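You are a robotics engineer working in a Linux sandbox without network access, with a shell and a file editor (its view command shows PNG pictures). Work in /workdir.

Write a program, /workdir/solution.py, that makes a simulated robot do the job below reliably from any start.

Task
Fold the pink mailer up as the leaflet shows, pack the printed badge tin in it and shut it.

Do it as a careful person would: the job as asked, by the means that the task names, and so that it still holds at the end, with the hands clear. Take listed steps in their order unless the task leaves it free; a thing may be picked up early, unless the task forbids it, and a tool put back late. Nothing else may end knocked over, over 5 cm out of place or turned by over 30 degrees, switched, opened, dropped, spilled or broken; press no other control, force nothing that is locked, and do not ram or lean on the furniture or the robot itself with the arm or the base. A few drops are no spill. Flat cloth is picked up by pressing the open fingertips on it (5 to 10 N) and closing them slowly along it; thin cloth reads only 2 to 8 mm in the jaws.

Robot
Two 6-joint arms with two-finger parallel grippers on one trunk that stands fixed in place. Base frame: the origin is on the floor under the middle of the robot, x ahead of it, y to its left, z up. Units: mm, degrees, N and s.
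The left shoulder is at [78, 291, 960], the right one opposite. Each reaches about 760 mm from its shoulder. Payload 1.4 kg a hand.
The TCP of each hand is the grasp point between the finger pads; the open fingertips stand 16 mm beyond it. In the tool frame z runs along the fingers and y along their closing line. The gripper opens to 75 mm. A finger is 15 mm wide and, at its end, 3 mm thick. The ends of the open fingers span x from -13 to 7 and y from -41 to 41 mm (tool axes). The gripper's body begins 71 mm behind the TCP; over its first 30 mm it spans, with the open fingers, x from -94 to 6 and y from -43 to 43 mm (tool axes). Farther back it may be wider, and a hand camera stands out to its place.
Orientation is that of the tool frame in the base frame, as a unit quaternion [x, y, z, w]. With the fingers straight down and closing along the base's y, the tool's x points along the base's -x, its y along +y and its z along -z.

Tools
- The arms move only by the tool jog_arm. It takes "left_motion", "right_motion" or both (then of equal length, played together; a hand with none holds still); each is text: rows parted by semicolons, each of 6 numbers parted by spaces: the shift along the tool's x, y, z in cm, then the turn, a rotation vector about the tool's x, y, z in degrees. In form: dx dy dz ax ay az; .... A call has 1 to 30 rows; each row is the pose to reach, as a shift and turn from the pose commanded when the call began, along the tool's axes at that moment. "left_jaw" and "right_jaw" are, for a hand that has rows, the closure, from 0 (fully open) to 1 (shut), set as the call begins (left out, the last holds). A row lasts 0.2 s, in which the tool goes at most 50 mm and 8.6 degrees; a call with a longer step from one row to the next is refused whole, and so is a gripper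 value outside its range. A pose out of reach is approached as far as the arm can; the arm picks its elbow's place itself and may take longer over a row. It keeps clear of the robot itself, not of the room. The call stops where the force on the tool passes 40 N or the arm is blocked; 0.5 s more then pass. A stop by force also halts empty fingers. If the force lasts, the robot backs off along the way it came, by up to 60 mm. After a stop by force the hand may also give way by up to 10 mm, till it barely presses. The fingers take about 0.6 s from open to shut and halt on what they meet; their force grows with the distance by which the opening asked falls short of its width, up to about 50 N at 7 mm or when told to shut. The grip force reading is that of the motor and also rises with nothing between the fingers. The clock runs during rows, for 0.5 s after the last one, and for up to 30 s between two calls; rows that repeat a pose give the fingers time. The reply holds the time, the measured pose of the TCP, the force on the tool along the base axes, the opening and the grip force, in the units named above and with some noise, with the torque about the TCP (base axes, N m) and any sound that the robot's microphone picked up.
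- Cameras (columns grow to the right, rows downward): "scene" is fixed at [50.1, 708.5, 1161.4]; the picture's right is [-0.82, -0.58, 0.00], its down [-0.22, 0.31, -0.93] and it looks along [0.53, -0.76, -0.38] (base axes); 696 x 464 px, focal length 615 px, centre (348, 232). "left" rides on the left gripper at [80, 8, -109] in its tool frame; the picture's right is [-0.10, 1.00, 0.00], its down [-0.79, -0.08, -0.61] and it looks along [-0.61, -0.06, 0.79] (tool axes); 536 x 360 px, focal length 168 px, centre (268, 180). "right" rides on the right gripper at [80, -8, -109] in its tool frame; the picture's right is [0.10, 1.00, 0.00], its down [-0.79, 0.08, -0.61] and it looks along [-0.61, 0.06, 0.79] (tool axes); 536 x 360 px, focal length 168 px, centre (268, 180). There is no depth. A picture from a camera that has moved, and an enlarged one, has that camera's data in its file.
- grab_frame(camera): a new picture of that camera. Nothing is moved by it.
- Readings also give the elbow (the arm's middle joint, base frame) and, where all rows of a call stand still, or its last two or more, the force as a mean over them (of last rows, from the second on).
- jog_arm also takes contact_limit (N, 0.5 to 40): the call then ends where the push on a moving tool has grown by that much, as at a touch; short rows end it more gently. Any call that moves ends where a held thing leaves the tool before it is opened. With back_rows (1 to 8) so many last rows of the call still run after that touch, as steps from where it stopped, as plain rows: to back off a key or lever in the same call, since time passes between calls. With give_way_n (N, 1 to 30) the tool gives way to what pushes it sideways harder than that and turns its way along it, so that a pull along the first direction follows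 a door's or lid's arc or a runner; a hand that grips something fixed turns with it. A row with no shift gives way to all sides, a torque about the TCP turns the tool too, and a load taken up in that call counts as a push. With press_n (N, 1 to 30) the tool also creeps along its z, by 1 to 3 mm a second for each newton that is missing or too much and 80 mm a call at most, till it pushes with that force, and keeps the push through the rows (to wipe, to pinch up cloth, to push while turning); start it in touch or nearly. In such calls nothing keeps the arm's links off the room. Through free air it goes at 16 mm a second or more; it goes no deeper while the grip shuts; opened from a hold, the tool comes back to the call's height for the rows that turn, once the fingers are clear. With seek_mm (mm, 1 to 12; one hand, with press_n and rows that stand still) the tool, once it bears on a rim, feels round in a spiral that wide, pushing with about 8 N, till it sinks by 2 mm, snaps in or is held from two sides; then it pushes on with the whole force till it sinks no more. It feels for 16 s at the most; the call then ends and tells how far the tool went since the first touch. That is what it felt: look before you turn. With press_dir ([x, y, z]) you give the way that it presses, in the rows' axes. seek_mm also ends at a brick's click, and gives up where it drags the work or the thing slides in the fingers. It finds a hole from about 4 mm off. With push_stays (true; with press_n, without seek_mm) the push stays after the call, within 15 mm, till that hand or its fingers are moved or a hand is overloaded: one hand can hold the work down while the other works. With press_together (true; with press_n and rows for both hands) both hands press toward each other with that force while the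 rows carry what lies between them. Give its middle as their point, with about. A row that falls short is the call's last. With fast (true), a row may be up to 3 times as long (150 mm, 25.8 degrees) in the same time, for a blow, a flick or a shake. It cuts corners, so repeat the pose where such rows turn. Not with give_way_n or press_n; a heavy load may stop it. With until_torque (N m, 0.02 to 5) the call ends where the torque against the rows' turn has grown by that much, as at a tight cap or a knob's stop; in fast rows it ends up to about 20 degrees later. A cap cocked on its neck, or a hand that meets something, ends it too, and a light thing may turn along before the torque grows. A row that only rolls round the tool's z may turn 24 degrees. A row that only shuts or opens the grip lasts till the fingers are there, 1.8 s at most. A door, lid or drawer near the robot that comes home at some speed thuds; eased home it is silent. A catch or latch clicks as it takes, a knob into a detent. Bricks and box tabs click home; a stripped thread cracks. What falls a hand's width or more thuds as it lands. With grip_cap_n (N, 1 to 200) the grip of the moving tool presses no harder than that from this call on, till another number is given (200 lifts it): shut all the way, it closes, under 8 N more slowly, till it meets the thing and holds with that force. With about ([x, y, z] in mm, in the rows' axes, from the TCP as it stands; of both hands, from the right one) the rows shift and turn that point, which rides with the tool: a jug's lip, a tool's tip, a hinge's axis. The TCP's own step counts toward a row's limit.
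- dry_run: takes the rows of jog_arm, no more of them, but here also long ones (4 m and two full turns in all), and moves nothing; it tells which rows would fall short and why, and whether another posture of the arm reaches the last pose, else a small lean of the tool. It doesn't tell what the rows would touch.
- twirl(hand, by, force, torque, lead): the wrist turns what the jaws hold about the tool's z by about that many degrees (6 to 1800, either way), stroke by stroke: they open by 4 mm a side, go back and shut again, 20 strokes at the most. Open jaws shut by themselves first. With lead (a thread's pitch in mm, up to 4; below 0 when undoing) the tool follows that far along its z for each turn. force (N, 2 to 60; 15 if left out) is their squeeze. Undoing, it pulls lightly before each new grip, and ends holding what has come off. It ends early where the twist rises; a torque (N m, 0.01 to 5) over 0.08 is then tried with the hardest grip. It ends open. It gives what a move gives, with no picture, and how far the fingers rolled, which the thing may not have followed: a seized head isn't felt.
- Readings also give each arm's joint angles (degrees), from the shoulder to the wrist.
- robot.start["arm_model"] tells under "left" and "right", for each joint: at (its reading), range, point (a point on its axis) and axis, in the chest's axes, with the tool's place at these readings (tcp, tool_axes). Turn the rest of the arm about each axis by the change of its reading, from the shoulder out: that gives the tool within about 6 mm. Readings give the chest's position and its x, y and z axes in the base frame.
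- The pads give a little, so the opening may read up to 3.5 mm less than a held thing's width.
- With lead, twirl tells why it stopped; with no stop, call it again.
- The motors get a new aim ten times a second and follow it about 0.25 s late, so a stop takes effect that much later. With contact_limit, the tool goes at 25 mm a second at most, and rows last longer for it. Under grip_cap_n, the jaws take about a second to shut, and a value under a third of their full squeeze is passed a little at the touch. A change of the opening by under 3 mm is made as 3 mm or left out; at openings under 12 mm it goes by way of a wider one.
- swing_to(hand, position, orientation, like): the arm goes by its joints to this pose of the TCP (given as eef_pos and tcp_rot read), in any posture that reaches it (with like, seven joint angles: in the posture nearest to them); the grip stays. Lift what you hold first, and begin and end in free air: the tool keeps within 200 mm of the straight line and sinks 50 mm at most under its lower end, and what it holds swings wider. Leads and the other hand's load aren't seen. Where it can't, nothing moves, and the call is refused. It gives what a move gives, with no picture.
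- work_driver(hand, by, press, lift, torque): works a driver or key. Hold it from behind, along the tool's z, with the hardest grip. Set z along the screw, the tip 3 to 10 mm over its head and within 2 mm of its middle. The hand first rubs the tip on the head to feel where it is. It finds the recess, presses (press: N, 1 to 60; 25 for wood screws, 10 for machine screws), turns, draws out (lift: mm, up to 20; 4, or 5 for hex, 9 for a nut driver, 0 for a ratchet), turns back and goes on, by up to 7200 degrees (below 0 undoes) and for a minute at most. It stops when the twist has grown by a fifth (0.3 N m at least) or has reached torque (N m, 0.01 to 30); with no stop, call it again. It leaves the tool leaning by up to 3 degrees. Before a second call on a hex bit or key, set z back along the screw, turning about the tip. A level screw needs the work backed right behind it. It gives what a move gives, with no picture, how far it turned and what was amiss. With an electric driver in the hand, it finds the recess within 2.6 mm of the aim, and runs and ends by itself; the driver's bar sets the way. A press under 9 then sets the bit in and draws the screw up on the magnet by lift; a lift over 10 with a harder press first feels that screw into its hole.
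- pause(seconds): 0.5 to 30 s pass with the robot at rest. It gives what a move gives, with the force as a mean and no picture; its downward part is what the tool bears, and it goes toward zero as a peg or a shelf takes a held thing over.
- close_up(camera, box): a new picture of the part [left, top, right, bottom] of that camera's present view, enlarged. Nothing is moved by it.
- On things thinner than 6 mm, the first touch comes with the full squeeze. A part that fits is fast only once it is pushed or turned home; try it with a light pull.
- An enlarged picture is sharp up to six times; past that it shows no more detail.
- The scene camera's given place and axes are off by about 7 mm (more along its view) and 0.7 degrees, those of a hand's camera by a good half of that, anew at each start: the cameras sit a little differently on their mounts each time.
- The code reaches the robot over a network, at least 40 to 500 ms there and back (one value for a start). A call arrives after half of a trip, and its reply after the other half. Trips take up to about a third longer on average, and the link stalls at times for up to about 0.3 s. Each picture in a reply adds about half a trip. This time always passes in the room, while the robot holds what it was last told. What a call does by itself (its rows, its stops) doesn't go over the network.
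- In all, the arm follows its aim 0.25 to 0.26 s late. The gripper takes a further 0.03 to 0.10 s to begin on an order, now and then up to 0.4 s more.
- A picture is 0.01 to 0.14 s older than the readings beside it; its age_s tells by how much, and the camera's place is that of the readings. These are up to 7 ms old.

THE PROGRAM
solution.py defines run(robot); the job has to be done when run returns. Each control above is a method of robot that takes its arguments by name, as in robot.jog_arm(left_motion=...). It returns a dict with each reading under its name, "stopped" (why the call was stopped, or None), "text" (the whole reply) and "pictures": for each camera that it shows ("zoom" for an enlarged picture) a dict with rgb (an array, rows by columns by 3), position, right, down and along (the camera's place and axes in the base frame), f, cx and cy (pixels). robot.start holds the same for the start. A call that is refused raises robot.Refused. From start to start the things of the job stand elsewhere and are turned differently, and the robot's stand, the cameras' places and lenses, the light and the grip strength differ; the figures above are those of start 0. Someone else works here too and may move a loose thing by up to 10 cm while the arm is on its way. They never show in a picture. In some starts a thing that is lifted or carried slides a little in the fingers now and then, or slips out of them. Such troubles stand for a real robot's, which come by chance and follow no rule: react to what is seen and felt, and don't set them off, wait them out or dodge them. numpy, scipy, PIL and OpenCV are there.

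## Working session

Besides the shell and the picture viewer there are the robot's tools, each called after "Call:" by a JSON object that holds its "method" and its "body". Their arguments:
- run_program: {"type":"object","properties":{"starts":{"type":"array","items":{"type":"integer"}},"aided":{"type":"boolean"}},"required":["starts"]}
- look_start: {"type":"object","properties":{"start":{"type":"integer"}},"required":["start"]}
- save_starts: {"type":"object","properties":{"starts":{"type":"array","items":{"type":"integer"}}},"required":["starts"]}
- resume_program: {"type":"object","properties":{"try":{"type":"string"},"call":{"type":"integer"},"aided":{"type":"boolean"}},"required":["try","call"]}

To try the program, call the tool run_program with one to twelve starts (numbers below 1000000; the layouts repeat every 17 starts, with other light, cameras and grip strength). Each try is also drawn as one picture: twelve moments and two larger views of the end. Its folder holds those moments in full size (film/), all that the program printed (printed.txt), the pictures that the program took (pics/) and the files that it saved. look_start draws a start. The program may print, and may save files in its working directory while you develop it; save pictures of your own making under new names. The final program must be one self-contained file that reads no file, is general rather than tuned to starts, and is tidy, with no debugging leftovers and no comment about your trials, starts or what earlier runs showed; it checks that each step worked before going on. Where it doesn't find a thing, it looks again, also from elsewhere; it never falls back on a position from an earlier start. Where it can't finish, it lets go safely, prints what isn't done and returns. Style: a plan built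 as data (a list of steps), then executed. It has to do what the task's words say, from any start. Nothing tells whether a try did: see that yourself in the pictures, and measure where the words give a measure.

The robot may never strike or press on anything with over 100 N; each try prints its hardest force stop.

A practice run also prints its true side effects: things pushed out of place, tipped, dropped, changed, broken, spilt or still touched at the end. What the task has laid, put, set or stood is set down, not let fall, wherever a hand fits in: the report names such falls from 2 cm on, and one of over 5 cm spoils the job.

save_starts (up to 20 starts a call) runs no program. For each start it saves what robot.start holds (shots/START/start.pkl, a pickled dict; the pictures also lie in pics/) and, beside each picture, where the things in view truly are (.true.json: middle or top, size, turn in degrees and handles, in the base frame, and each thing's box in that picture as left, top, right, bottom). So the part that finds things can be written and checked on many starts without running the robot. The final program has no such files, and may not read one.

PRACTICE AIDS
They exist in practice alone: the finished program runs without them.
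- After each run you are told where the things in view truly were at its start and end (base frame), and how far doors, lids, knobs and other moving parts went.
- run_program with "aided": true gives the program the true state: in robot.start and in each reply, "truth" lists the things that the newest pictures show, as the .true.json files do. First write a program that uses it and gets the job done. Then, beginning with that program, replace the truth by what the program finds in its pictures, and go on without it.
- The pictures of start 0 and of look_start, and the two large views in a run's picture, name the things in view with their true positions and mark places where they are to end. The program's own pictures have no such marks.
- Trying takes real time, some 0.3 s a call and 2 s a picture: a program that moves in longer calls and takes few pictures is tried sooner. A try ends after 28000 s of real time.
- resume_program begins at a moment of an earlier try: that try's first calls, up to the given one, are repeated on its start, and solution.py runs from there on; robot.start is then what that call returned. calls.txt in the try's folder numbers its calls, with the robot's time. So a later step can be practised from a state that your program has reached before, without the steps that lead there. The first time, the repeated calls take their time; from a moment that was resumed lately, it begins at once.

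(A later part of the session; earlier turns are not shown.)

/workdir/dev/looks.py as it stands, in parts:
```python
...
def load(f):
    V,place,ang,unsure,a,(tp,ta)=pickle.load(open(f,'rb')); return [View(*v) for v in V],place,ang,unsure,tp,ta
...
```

View /workdir/runs/072_start82/film.png

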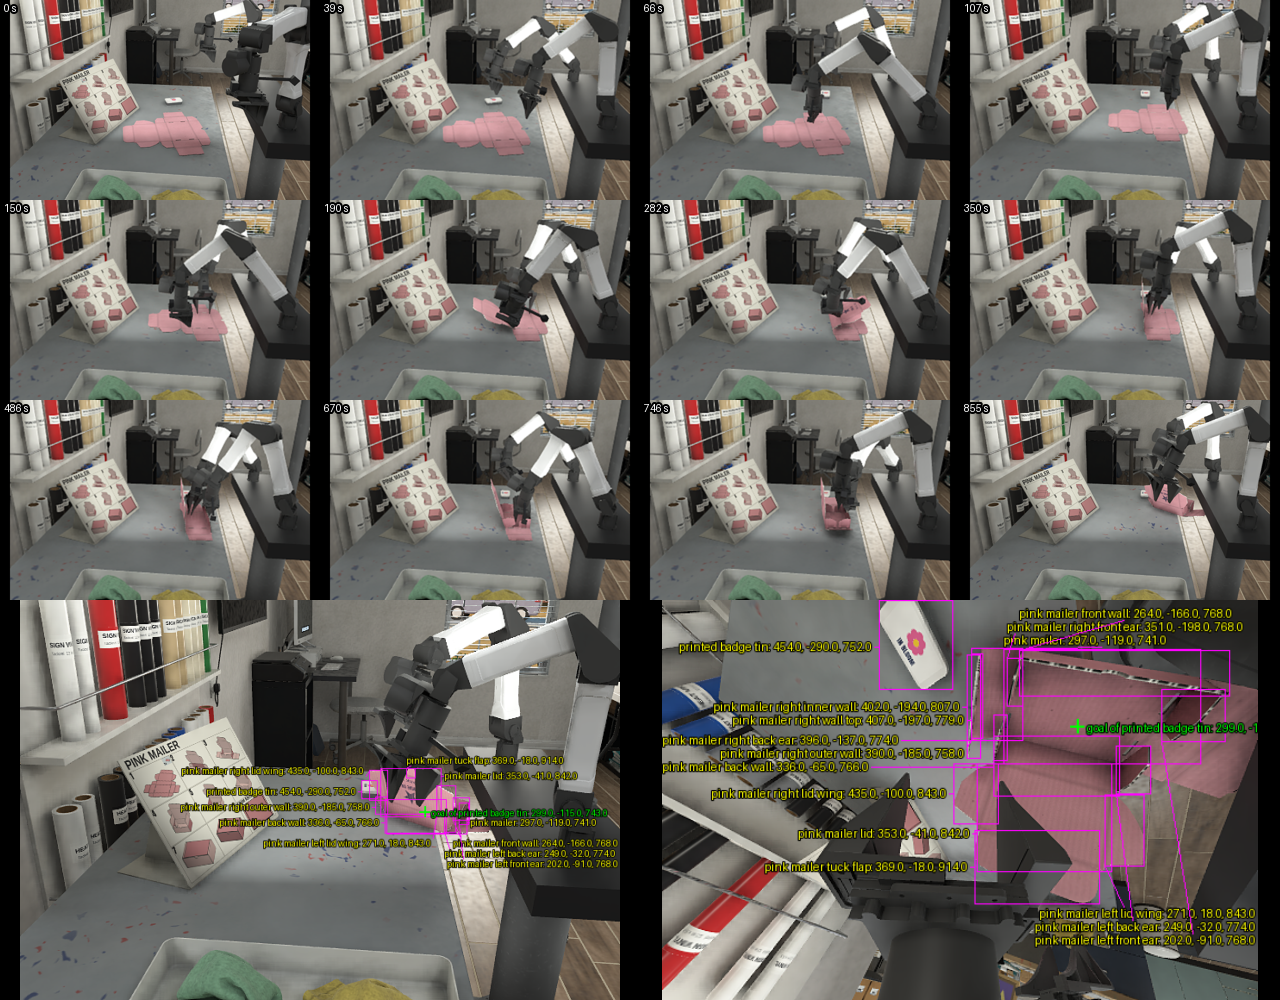

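```bash
cd /workdir; ls runs/072_start82; ls runs/072_start82/pics | tail -30; tail -62 runs/072_start82/calls.txt | cut -c1-220
```

```text
calls.txt
film
film.png
pics
printed.txt
solution.py
349_right.json
349_right.png
351_left.json
351_left.png
352_right.json
352_right.png
363_left.json
363_left.png
364_right.json
364_right.png
366_left.json
366_left.png
367_right.json
367_right.png
391_left.json
391_left.png
392_right.json
392_right.png
394_left.json
394_left.png
395_right.json
395_right.png
397_left.json
397_left.png
398_right.json
398_right.png
401_left.json
401_left.png
402_right.json
402_right.png
301 726.1 s grab_frame
302 726.5 s grab_frame
303 731.1 s jog_arm
304 731.3 s grab_frame
305 731.7 s grab_frame
306 735.5 s jog_arm
307 737.3 s jog_arm
308 738.8 s jog_arm
309 739.7 s jog_arm
310 743.5 s jog_arm
311 746.4 s jog_arm
312 748.0 s jog_arm
313 750.1 s jog_arm
314 755.0 s jog_arm
315 755.2 s grab_frame
316 755.6 s grab_frame
317 760.1 s jog_arm
318 760.3 s grab_frame
319 760.7 s grab_frame
320 763.9 s jog_arm
321 766.1 s jog_arm
322 768.6 s jog_arm
323 772.9 s jog_arm
324 775.0 s jog_arm
325 781.9 s jog_arm
326 788.7 s jog_arm
327 790.6 s jog_arm
328 791.5 s jog_arm
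329 792.9 s swing_to
330 793.8 s swing_to
331 795.1 s jog_arm
332 796.5 s jog_arm
333 798.0 s jog_arm
334 799.7 s jog_arm
335 801.0 s jog_arm
336 802.7 s jog_arm
337 804.3 s jog_arm
338 805.6 s jog_arm
339 806.5 s swing_to
340 807.4 s swing_to
341 811.8 s jog_arm
342 812.0 s grab_frame
343 812.4 s grab_frame
344 817.0 s jog_arm
345 817.2 s grab_frame
346 817.6 s grab_frame
347 822.0 s jog_arm
348 822.2 s grab_frame
349 822.6 s grab_frame
350 832.8 s jog_arm
351 833.0 s grab_frame
352 833.5 s grab_frame
353 844.5 s jog_arm
354 846.2 s jog_arm
355 847.1 s jog_arm
356 848.3 s jog_arm
357 849.6 s jog_arm
358 851.3 s jog_arm
359 852.2 s jog_arm
360 853.3 s jog_arm
361 854.3 s swing_to
362 855.2 s swing_to
```

```bash
cd /workdir && cat fin/i_hold.py && sed -n '/^def rock/,$p' fin/j_walls.py
```

```text
# ---------------------------------------------------------------- holding the mailer

class Press(namedtuple("Press", "hand out y gap tilt lean force")):
    """A hold with the fingertips pressed on the card."""

    def tool(self, job):
        return stance(self.hand, self.out, self.y, BOARD, self.tilt, self.lean, 90)

    def take(self, job):
        job.travel(self.hand, shifted(self.tool(job), 0, 0, 80), self.gap)
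        job.move(self.hand, shifted(self.tool(job), 0, 0, 3), mm=12)
        job.move(self.hand, push=-self.force * Z)

    def leave(self, job):
        job.lift(self.hand, 90)


class Clamp(namedtuple("Clamp", "hand gap force")):
    """A hold with the fingers shut on the front wall."""

    def tool(self, job):
        return astride("front", job.angles, (OUT[self.hand] * 40, -89), attitude(self.hand, 44, 0, 90))

    def take(self, job):
        job.travel(self.hand, shifted(self.tool(job), 0, 0, 55), self.gap)
        pinch(job, self.hand, self.tool(job))
        job.move(self.hand, push=-self.force * Z)

    def leave(self, job):
        job.move(self.hand, push=NO_PUSH)
        job.move(self.hand, gap=self.gap)
        job.lift(self.hand, 90)


def pinch(job, hand, tool):
    """Goes to a pose and shuts the fingers on the card there."""
    job.move(hand, tool, mm=12)
    job.move(hand, gap=0)
    job.move(hand, tool)
    if job.arms[hand].gap < 1:
        raise Setback("the card is not in the fingers")
    job.arms[hand].gripping = True


def keep_hold(job, hold):
    """Sees to it that the mailer is held in this way, or not at all."""
    for hand, kept in list(job.holds.items()):
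        if hold and kept[:-1] == hold[:-1] and norm((tip_of(job.here(hand)) - tip_of(hold.tool(job)))[:2]) < 9:
            if abs(job.arms[hand].push[2] + hold.force) > 0.5:
                job.move(hand, push=-hold.force * Z)
            return
        kept.leave(job)
        del job.holds[hand]
        if not hold or hold.hand != hand:
            job.look()
    if hold:
        job.holds[hold.hand] = hold
        hold.take(job)


class Rehearsal(Job):
    """Goes through steps without the robot, and notes the poses in the mailer's frame that they take."""

    def __init__(self, job, plan):
        super().__init__(job.robot)
        self.place, self.poses = np.array([400, 0, -90]), []
        for step in plan:
            keep_hold(self, step.hold)
            step.act(self, *step.arguments)

    def play(self, moves, mm=20, **options):
        for hand, move in moves.items():
            for self.arms[hand].aim in move.path or []:
                self.poses.append((hand, self.here(hand)))

    def travel(self, hand, tool, gap):
        self.move(hand, tool, tool)

    def look(self):
        self.angles = self.likely_angles()


def carry_box(job, x, y, yaw):
    """Takes the clamped box to where the other hand reaches its lid best."""
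    (hand, hold), = job.holds.items()
    course = np.linspace(job.place, (max(x, job.front_edge + 85), y, yaw), 5)
    path = [inv(job.frame) @ on_table(place) @ job.here(hand) for place in course]
    job.move(hand, push=NO_PUSH)
    job.move(hand, *(shifted(tool, 0, 0, 4) for tool in path), path[-1], mm=15)
    job.place = course[-1]
    job.move(hand, push=-hold.force * Z)
    job.look()
    if not close_to(job.place, course[-1]):
        raise Setback("the box did not come along with the hand")


def rock(job, hand):
    """Tips the box over a flat side flap by its front wall, so that the flap stays a little raised."""
    s = OUT[hand]
    grip, crease = astride("front", job.angles, (s * 35, -84), attitude(hand, -5, 0, 90)), s * 93.2 * X

    def tool_at(angle):
        return pose(turn(Y, s * angle), crease) @ shifted(grip, *-crease)

    job.expect(hand + " outer", 0, 27, 45)
    job.travel(hand, backed(grip, 60), 40)
    pinch(job, hand, grip)
    job.sweep(hand, tool_at, 0, 55, lambda a: -2 * Z, dwell=2)
    job.sweep(hand, tool_at, 55, 0, step=6)
    job.move(hand, gap=40)
    job.lift(hand, 90)
    job.look()


def curl_flap(job, hand):
    """Rolls a side flap up and over the ears with one finger, which takes it at its raised edge."""
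    s, (outer, top, inner) = OUT[hand], side_creases(hand)

    def flap(roll):
        return panel_frames(dict(zip((outer, top, inner), np.clip(roll - np.array([0, 90, 180]), 0, 90))))[inner]

    def tool_at(roll):
        edge, face = apply(flap(roll), [(s * 204.8, 0, 0), (s * 193, 0, 0)])
        edge, face = edge + (s * 3, 0, -16), face + (s * ramp(roll, (150, 200), (2, 0)), 0, 3)
        return at_tip(attitude(hand, ramp(roll, (40, 110), (20, 0)), ramp(roll, (30, 70), (15, 28))),
                      edge + (face - edge) * ramp(roll, (70, 95), (0, 1)), 62, -s * X)

    def push_at(roll):
        way = flap(roll)[:3, :3] @ (Z - s * X * ramp(roll, (20, 70), (0.8, 0.1)))
        return way * ramp(roll, (25, 88, 100), (1, 1.5, 3))

    first = tool_at(job.angles[outer])
    job.travel(hand, shifted(first, s * 12, 0, 50), 62)
    job.move(hand, shifted(first, s * 12, 0, 0), first, mm=10)
    job.sweep(hand, tool_at, job.angles[outer], 245, push_at, step=4.5)


def curl_sprung_flap(job, hand):
    """Brings a side flap that has sprung open, still curled, back over the ears between both fingers."""
    s, outer = OUT[hand], hand + " outer"
    cradle = riding(outer, {outer: 90}, at_tip(attitude(hand, 15, 20), (s * 95, 0, 42), 44, s * X))
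    start = job.angles[outer] - 6
    job.travel(hand, shifted(cradle({outer: start}), s * 35, 0, 45), 44)
    job.move(hand, cradle({outer: start}), mm=10)
    job.sweep(hand, lambda a: cradle({outer: a}), start, 90, lambda a: -2 * s * X)
    job.move(hand, stance(hand, 76, 0, 36, 5, 25, 0), stance(hand, 87, 0, 22, 0, 28, 0),
             push=[(-s, 0, -3), (s, 0, -2)], mm=5)


def roll_side(job, hand):
    """Curls a side flap over the ears, pinches it flat and rubs its tabs down into the floor's slots."""
    creases, straddling = side_creases(hand), stance(hand, 90, 0, 18, 0, 28, 0)
    job.expect_one_of(creases, [(90, 80, 99), *SPRUNG_OPEN])
    (curl_sprung_flap if job.angles[creases[1]] + job.angles[creases[2]] > 50 else curl_flap)(job, hand)
    job.clicks = 0
    job.move(hand, *(between(job.here(hand), straddling, t) for t in (0.2, 0.5, 0.8, 1)), gap=30, push=NO_PUSH, mm=19)
    job.lift(job.holds.pop(OTHER[hand]).hand, 12)
    # The card's snap as it is pinched flat may stop the arm.
    with contextlib.suppress(Setback):
        job.move(hand, gap=0)
    job.move(hand, straddling, gap=0, mm=19)
    job.move(hand, gap=0, grip_cap_n=11 + 2 * job.attempt)
    with contextlib.suppress(Setback):
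        for force in range(12, 31, 3):
            job.move(hand, push=-force * Z)
            if job.clicks or tip_of(job.arms[hand].tool)[2] < TABLE + 10:
                break
    job.move(hand, push=NO_PUSH)
    job.move(hand, gap=FULL_GAP, grip_cap_n=200)
    job.move(hand, backed(job.here(hand), 75), mm=19)
    job.lift(OTHER[hand], 90)
    job.look()


def close_side(job, hand):
    """Rolls a side wall, and presses on it above both its tabs so that they click home."""
    creases, on_top = side_creases(hand), stance(hand, 88, 0, 57, -2, 5, 90)
    if job.angles[creases[0]] < 76:
        if min(job.angles["front"], job.angles["back"]) < 84:
            square_walls(job, hand)
        roll_side(job, hand)
    if job.angles[creases[0]] < 76:
        return
    keep_hold(job, None)
    job.travel(hand, shifted(on_top, 0, 0, 35), 50)
    job.move(hand, on_top, mm=8)
    job.move(hand, on_top, on_top, on_top, push=(-2 * OUT[hand], 0, -15 - 2 * job.attempt), mm=19)
    job.lift(hand, 95)
    if not job.clicks:
        job.expect_one_of(creases, SPRUNG_OPEN[::-1])
    before = job.place
    job.look()
    # A box that has shifted has dodged the push.
    if job.clicks and norm(job.place - before) < 6:
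        job.locked.update(dict.fromkeys((*creases, hand + " front ear", hand + " back ear"), 90))
        job.angles.update(job.locked)


def side_locked(hand):
    return lambda job: hand + " inner" in job.locked


# ---------------------------------------------------------------- packing

def tin_in_box(job):
    """Looks whether the tin lies in the box, clear of where the lid's flaps will come down."""
    job.travel("right", stance("right", 40, -15, 130, 5, 5, 90), FULL_GAP)
    seen = find_tin([job.view(job.shoot("right"))], job.place[:2], 50, BOARD)
    if seen is None:
        return False
    job.tin = seen
    return (abs(apply(inv(job.frame) @ on_table(seen), TIN_RIM[:, :3]) - 6 * Y)[:, :2] < (79, 56)).all()


def pack_tin(job):
    """Sets the tin down in the box, with the wrist leant away from the upright lid on the way."""
    if not (job.attempt and tin_in_box(job)):
        goal = shifted(take_tin(job, job.place, (6,)), 0, 3, BOARD)
        leant = at_tip(turn(X, 5) @ goal[:3, :3], tip_of(goal) + 2 * Y)
        over_the_wall = [(175, 0, 14), (175, 0, 68), (0, 0, 68)] if norm((job.tin - job.place)[:2]) > 60 else []
        way = [shifted(leant, *by) for by in (*over_the_wall, (0, 0, 6))]
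        carry_tin(job, shifted(job.here("right"), 0, 0, 14), *way, goal)
        if not tin_in_box(job):
            raise Setback("the tin is not seen to lie in the box")
    job.look()
```

```bash
cd /workdir && cat tmp/peek2.py; echo ------; cat tmp/peek.py; echo -----; cat dev/sheet.py; ls runs/072_start82/film
```

```text
import pickle
def run(robot):
    s=robot.start; keep=lambda r:{k:v for k,v in r.items() if k not in('pictures','truth')}
    print('\n'.join(l for l in s['text'].splitlines() if not any(w in l for w in ('chest','elbow','torque','joint'))), s['stopped'])
    z=';'.join(['0 0 0 0 0 0']*5); out=[keep(s)]
    for kw in (dict(right_motion=z),dict(left_motion=z)):
        r=robot.jog_arm(**kw); out.append(keep(r)); print(r['stopped'],[r[h+k] for h in('left','right') for k in('_eef_pos','_wrist_force')])
    pickle.dump(out,open('peek.pkl','wb'))
------
import numpy as np, pickle
from PIL import Image
def run(robot):
    s=robot.start; print(s['text'][:900])
    r=robot.grab_frame(camera='scene'); p=r['pictures']['scene']
    T={t['name']:t for t in r['truth']}
    ims=[]
    d=np.array([400,0,800.])-p['position']; z=d@p['along']; w=230*p['f']/z
    u=np.clip(p['cx']+p['f']*(d@p['right'])/z,w,696-w); v=np.clip(p['cy']+p['f']*(d@p['down'])/z,w*2/3,464-w*2/3)
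    ims.append(Image.fromarray(robot.close_up(camera='scene',box=[int(x) for x in (u-w,v-w*2/3,u+w,v+w*2/3)])['pictures']['zoom']['rgb']).resize((804,540)))
    for h in ('left','right'):
        r=robot.grab_frame(camera=h); T.update({t['name']:t for t in r['truth']})
        ims.append(Image.fromarray(robot.close_up(camera=h,box=[134,70,402,250])['pictures']['zoom']['rgb']).resize((804,540)))
    W=Image.new('RGB',(1608,1080))
    for i,m in enumerate(ims): W.paste(m,(804*(i%2),540*(i//2)))
    W.save('peek.png'); pickle.dump(({k:v for k,v in s.items() if k!='pictures'},T),open('peek.pkl','wb'))
    print({k[12:]:round(t['now']) for k,t in T.items() if 'now' in t})
-----
import sys,glob,numpy as np
from PIL import Image
r=sys.argv[1]; fs=[glob.glob(f'/workdir/runs/{r}*/s{n}_*.png')[0] for n in sys.argv[2:]]
Image.fromarray(np.vstack([np.array(Image.open(f)) for f in fs])).save('/workdir/tmp/v.png')
00_0s.png
01_39s.png
02_66s.png
03_107s.png
04_150s.png
05_190s.png
06_282s.png
07_350s.png
08_486s.png
09_670s.png
10_746s.png
11_855s.png
```

```bash
cd /workdir && python3 - <<'EOF'
from PIL import Image
fs=['351_left','352_right','363_left','364_right','366_left','367_right','391_left','392_right','394_left']
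W=Image.new('RGB',(1608,1080))
for i,f in enumerate(fs): W.paste(Image.open(f'runs/072_start82/pics/{f}.png'),(536*(i%3),360*(i//3)))
W.save('tmp/v.png')
EOF
cp tmp/peek.py solution.py
```

```text
(no output)
```

View /workdir/tmp/v.png

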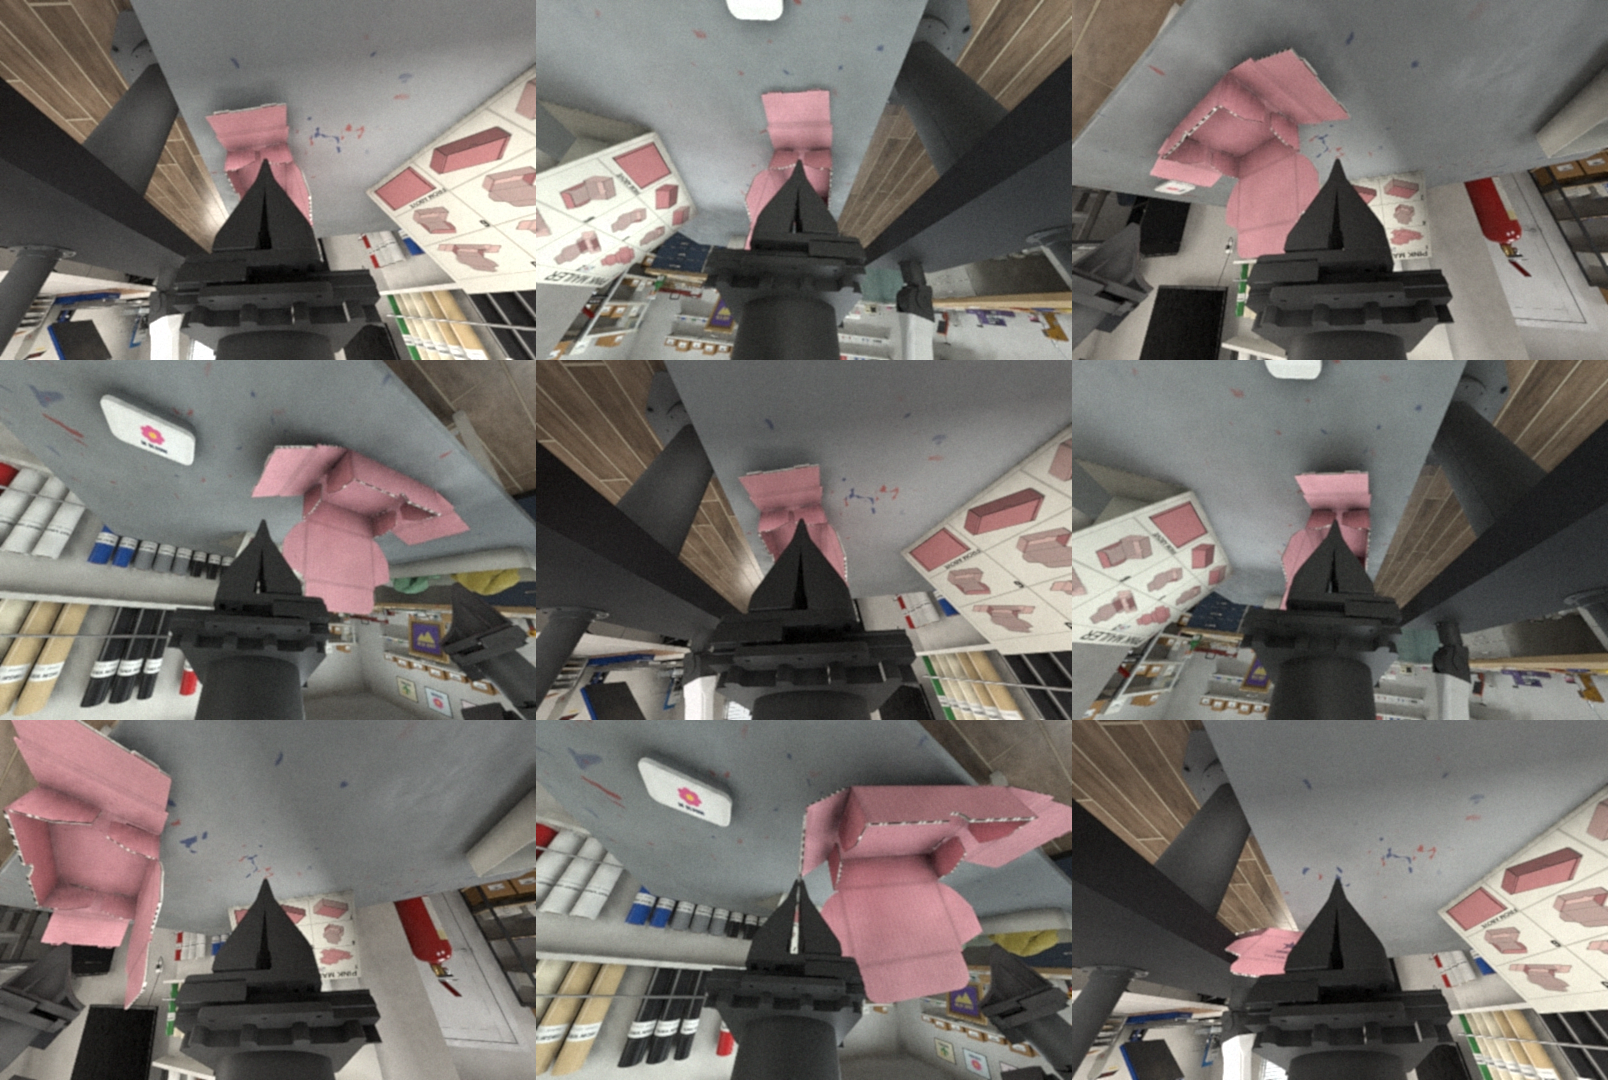

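Call:
{"method": "resume_program", "body": {"try": "072_start82", "call": 328, "aided": true}}

```text
start 82: the program ran to its end; ended at 793 s after 6 calls; force stops 1, the hardest at 40 N; side effects: shop mailer right inner is still touched; shop mailer left front ear is still touched; picture: runs/073_start82/film.png
truly, at the start (base frame, mm): pink mailer middle [470.0, 161.0, 741.0], turned -76.0 degrees; printed badge tin middle [520.0, -170.0, 752.0], turned 20.0 degrees; pink mailer inside top [474.0, 162.0, 743.0], turned -76.0 degrees; pink mailer left inner wall middle [427.0, 334.0, 741.0], turned to 0.0 degrees (shut 90.0, open 0.0); small yellow t-shirt middle [447.0, 708.0, 775.0], its own corners (two of the hem, then the upper outer ends) [[369.0, 701.0, 745.0], [441.0, 711.0, 745.0], [498.0, 607.0, 745.0], [393.0, 783.0, 745.0]], the middle of its top edge [532.0, 684.0, 749.0], 21% lying open; pink mailer left front ear middle [363.0, 252.0, 741.0], turned to -0.0 degrees (shut 90.0, open 0.0); pink mailer left wall top middle [434.0, 306.0, 741.0], turned to 0.0 degrees (shut 90.0, open 0.0); pink mailer left outer wall middle [441.0, 277.0, 741.0], turned to -0.0 degrees (shut 90.0, open 0.0); pink mailer left back ear middle [522.0, 292.0, 741.0], turned to 0.0 degrees (shut 90.0, open 0.0); shirt tote middle [552.0, 695.0, 770.0], turned -90.0 degrees
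truly, at the end (base frame, mm): pink mailer middle [402.0, 29.0, 741.0], turned -84.0 degrees; printed badge tin middle [454.0, -290.0, 752.0], turned 90.0 degrees; pink mailer inside top [406.0, 30.0, 743.0], turned -84.0 degrees; pink mailer right inner wall middle [410.0, -45.0, 772.0], turned to 53.5 degrees (shut 90.0, open 0.0); pink mailer right outer wall middle [412.0, -64.0, 768.0], turned to 88.6 degrees (shut 90.0, open 0.0); pink mailer right wall top middle [412.0, -61.0, 794.0], turned to 96.9 degrees (shut 90.0, open 0.0); pink mailer right front ear middle [379.0, -64.0, 768.0], turned to 89.4 degrees (shut 90.0, open 0.0); pink mailer left front ear middle [361.0, 116.0, 768.0], turned to 88.6 degrees (shut 90.0, open 0.0); pink mailer left back ear middle [427.0, 122.0, 768.0], turned to 91.4 degrees (shut 90.0, open 0.0); pink mailer left outer wall middle [390.0, 146.0, 752.0], turned to 23.9 degrees (shut 90.0, open 0.0); pink mailer front wall middle [345.0, 24.0, 768.0], turned to 87.9 degrees (shut 90.0, open 0.0); pink mailer left wall top middle [388.0, 174.0, 764.0], turned to 0.9 degrees (shut 90.0, open 0.0); pink mailer back wall middle [460.0, 35.0, 768.0], turned to 85.8 degrees (shut 90.0, open 0.0); pink mailer right lid wing middle [476.0, -65.0, 850.0], turned to 1.2 degrees (shut 90.0, open 0.0); pink mailer left inner wall middle [385.0, 200.0, 777.0], turned to 1.1 degrees (shut 90.0, open 0.0); pink mailer left lid wing middle [455.0, 136.0, 850.0], turned to 1.3 degrees (shut 90.0, open 0.0)
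truly, parts that move: pink mailer left inner wall turns from 90 (shut) to 0 (open) degrees: 0 at the start, 0 to 1.3 on the way, 1.1 at the end; pink mailer left front ear turns from 90 (shut) to 0 (open) degrees: -0 at the start, -41.2 to 172 on the way, 88.6 at the end; pink mailer left wall top turns from 90 (shut) to 0 (open) degrees: 0 at the start, 0 to 5.7 on the way, 0.9 at the end; pink mailer left outer wall turns from 90 (shut) to 0 (open) degrees: -0 at the start, -10.3 to 54.4 on the way, 23.9 at the end; pink mailer left back ear turns from 90 (shut) to 0 (open) degrees: 0 at the start, -27.9 to 172 on the way, 91.4 at the end; pink mailer front wall turns from 90 (shut) to 0 (open) degrees: 0 at the start, 0 to 150.1 on the way, 87.9 at the end; pink mailer right front ear turns from 90 (shut) to 0 (open) degrees: -0 at the start, -40.7 to 172 on the way, 89.4 at the end; pink mailer right inner wall turns from 90 (shut) to 0 (open) degrees: 0 at the start, 0 to 61.4 on the way, 53.5 at the end
t: 791.5
left_eef_pos: [388.7, 86.3, 760.9]
left_tcp_rot: [0.668, 0.694, -0.142, 0.228]
left_wrist_force: [0.0, 0.0, 0.4]
left_wrist_torque: [-0.07, -0.07, -0.06]
left_finger_gap: 29.9
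left_finger_force: 0.1
left_joint angles: [28.6, 31.5, 0.0, 121.5, 4.7, 67.7, -54.7]
left_elbow: [199.0, 224.0, 1184.9]
right_eef_pos: [407.5, -53.4, 772.8]
right_tcp_rot: [-0.068, 0.971, 0.018, 0.229]
right_wrist_force: [-2.0, 0.5, 0.3]
right_wrist_torque: [0.12, -0.02, 0.0]
right_finger_gap: 30.4
right_finger_force: 0.3
right_joint angles: [37.6, 35.8, 0.0, 108.9, 11.7, 102.5, 26.9]
right_elbow: [198.0, -193.9, 1173.8]
right joints allow a turn about the tool's z of: [90.0, -150.0]
chest position: [-0.0, -0.0, 959.9]
chest axes: [[1.0, 0.0, 0.0], [0.0, 1.0, 0.0], [0.0, 0.0, 1.0]]
stops so far: 1, the hardest at 40 N
stopped in row 1 (left hand): the force on the tool passed its limit at 40 N (the reading
{'right inner wall': 54, 'right outer wall': 89, 'right wall top': 97, 'right front ear': 89, 'left front ear': 89, 'right back ear': 89, 'left back ear': 91, 'left outer wall': 24, 'front wall': 88, 'left wall top': 1, 'back wall': 86, 'right lid wing': 1, 'left inner wall': 1, 'left lid wing': 1, 'lid': 1}
```

```bash
cd /workdir && cp tmp/final_072.py solution.py && python3 - <<'EOF'
import pickle
from PIL import Image
s,T=pickle.load(open('runs/073_start82/peek.pkl','rb'))
print(s['text'][-700:])
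W=Image.open('runs/073_start82/peek.png')
W.paste(Image.open('runs/072_start82/pics/392_right.png').crop((200,90,334,180+45)).resize((536,540),Image.LANCZOS),(804,540))
W.paste(Image.open('runs/072_start82/pics/395_right.png').crop((134,0,402,360)),(1340,540))
W.save('tmp/v.png')
EOF
```

```text
left_elbow: [199.0, 224.0, 1184.9]
right_eef_pos: [407.5, -53.4, 772.8]
right_tcp_rot: [-0.068, 0.971, 0.018, 0.229]
right_wrist_force: [-2.0, 0.5, 0.3]
right_wrist_torque: [0.12, -0.02, 0.0]
right_finger_gap: 30.4
right_finger_force: 0.3
right_joint angles: [37.6, 35.8, 0.0, 108.9, 11.7, 102.5, 26.9]
right_elbow: [198.0, -193.9, 1173.8]
right joints allow a turn about the tool's z of: [90.0, -150.0]
chest position: [-0.0, -0.0, 959.9]
chest axes: [[1.0, 0.0, 0.0], [0.0, 1.0, 0.0], [0.0, 0.0, 1.0]]
stops so far: 1, the hardest at 40 N
stopped in row 1 (left hand): the force on the tool passed its limit at 40 N (the readings are from after the stop); the commanded pose is now the measured one
```

View /workdir/tmp/v.png

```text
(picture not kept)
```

```bash
cd /workdir; cat dev/odd.py; for r in 062 063 064 065 066 068; do python3 dev/odd.py $r 40 2>/dev/null | grep -i -E "force|limit|blocked|reach|refus" | cut -c1-260; done
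```

```text
"""odd.py RUN : what was unusual in each start"""
import sys,glob,re,collections
runs=sorted(glob.glob(f'/workdir/runs/{sys.argv[1]}_*'),key=lambda r:int(r.split('start')[1])); D={}
for r in runs:
    d=D[r.split('start')[1]]=collections.defaultdict(list); s=-1
    for l in open(r+'/log.txt'):
        m=re.search(r'STEP (\d+)',l)
        if m: s=int(m[1]); d[s]
        else: d[s].append(re.sub(r' +',' ',l.strip().replace('. ',' ').replace('.]',']')).replace('[ ','['))
n=lambda ls:sum(' look' in l for l in ls)
usual={s:collections.Counter(n(d[s]) for d in D.values() if s in d).most_common(1)[0][0] for s in {s for d in D.values() for s in d}}
for k,d in D.items():
    print('==',k,d[max(d)][-1][:100] if d[max(d)] else '')
    for s,ls in d.items():
        if s>4 and n(ls)>usual[s] : print('  S%d looks:'%s,' | '.join(re.sub(r'.*look\[.*?\] \[.*?\]( err \[.*?\])?','',l)[:60] for l in ls if ' look' in l))
        for l in ls:
            m=re.search(r'aim.* err \[(.*?)\]',l); big=m and sum(float(x)**2 for x in m[1].split())>float(sys.argv[2] if len(sys.argv)>2 else 20)**2
            if re.search(r'SETBACK|REFUSED|CRASH|TILT|thud|crack|look\[[^]]*,',l) or big: print('  S%d'%s,l[:140])
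  S2 [70] SETBACK drag+10 stopped in row 21 (left hand): the force on the tool passed its limit at 40 N (the readings are from after the stop); t
  S33 [633] REFUSED swing_to it found no way there; nothing moved
  S33 [634] REFUSED swing_to it found no way there; nothing moved
  S33 [634] SETBACK reach_lid+4 stopped in row 7 (right hand): the held thing left the tool; the commanded pose is now the measured one
  S11 [288] SETBACK flatten_ear+16 stopped in row 1 (right hand): the force on the tool passed its limit at 40 N (the readings are from after the 
  S11 [202] SETBACK flatten_ear+16 stopped in row 1 (right hand): the force on the tool passed its limit at 40 N (the readings are from after the 
  S11 [213] SETBACK flatten_ear+16 stopped in row 1 (right hand): the force on the tool passed its limit at 40 N (the readings are from after the 
== 38 [332] GAVE UP left hand out of reach, approached as far as the arm can: row 4 (row 4: the arm would 
  S6 [193] SETBACK push_back_wall+18 stopped in row 25 (right hand): the force on the tool passed its limit at 40 N (the readings are from after 
  S7 [235] REFUSED swing_to it found no way there; nothing moved
  S7 [235] SETBACK push_back_wall+18 left hand out of reach, approached as far as the arm can: row 26 (row 26: the arm would meet the robot's bod
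  S7 [261] SETBACK push_back_wall+17 left hand out of reach, approached as far as the arm can: row 4 (row 4: the arm would meet the robot's body;
  S7 [287] SETBACK push_back_wall+17 left hand out of reach, approached as far as the arm can: row 4 (row 4: the arm would meet the robot's body;
  S7 [313] SETBACK push_back_wall+17 left hand out of reach, approached as far as the arm can: row 4 (row 4: the arm would meet the robot's body;
  S7 [332] SETBACK withdraw+3 left hand out of reach, approached as far as the arm can: row 4 (row 4: the arm would meet the robot's body; short 
  S16 [328] SETBACK fold_ear+18 stopped in row 6 (right hand): the force on the tool passed its limit at 40 N (the readings are from after the sto
```

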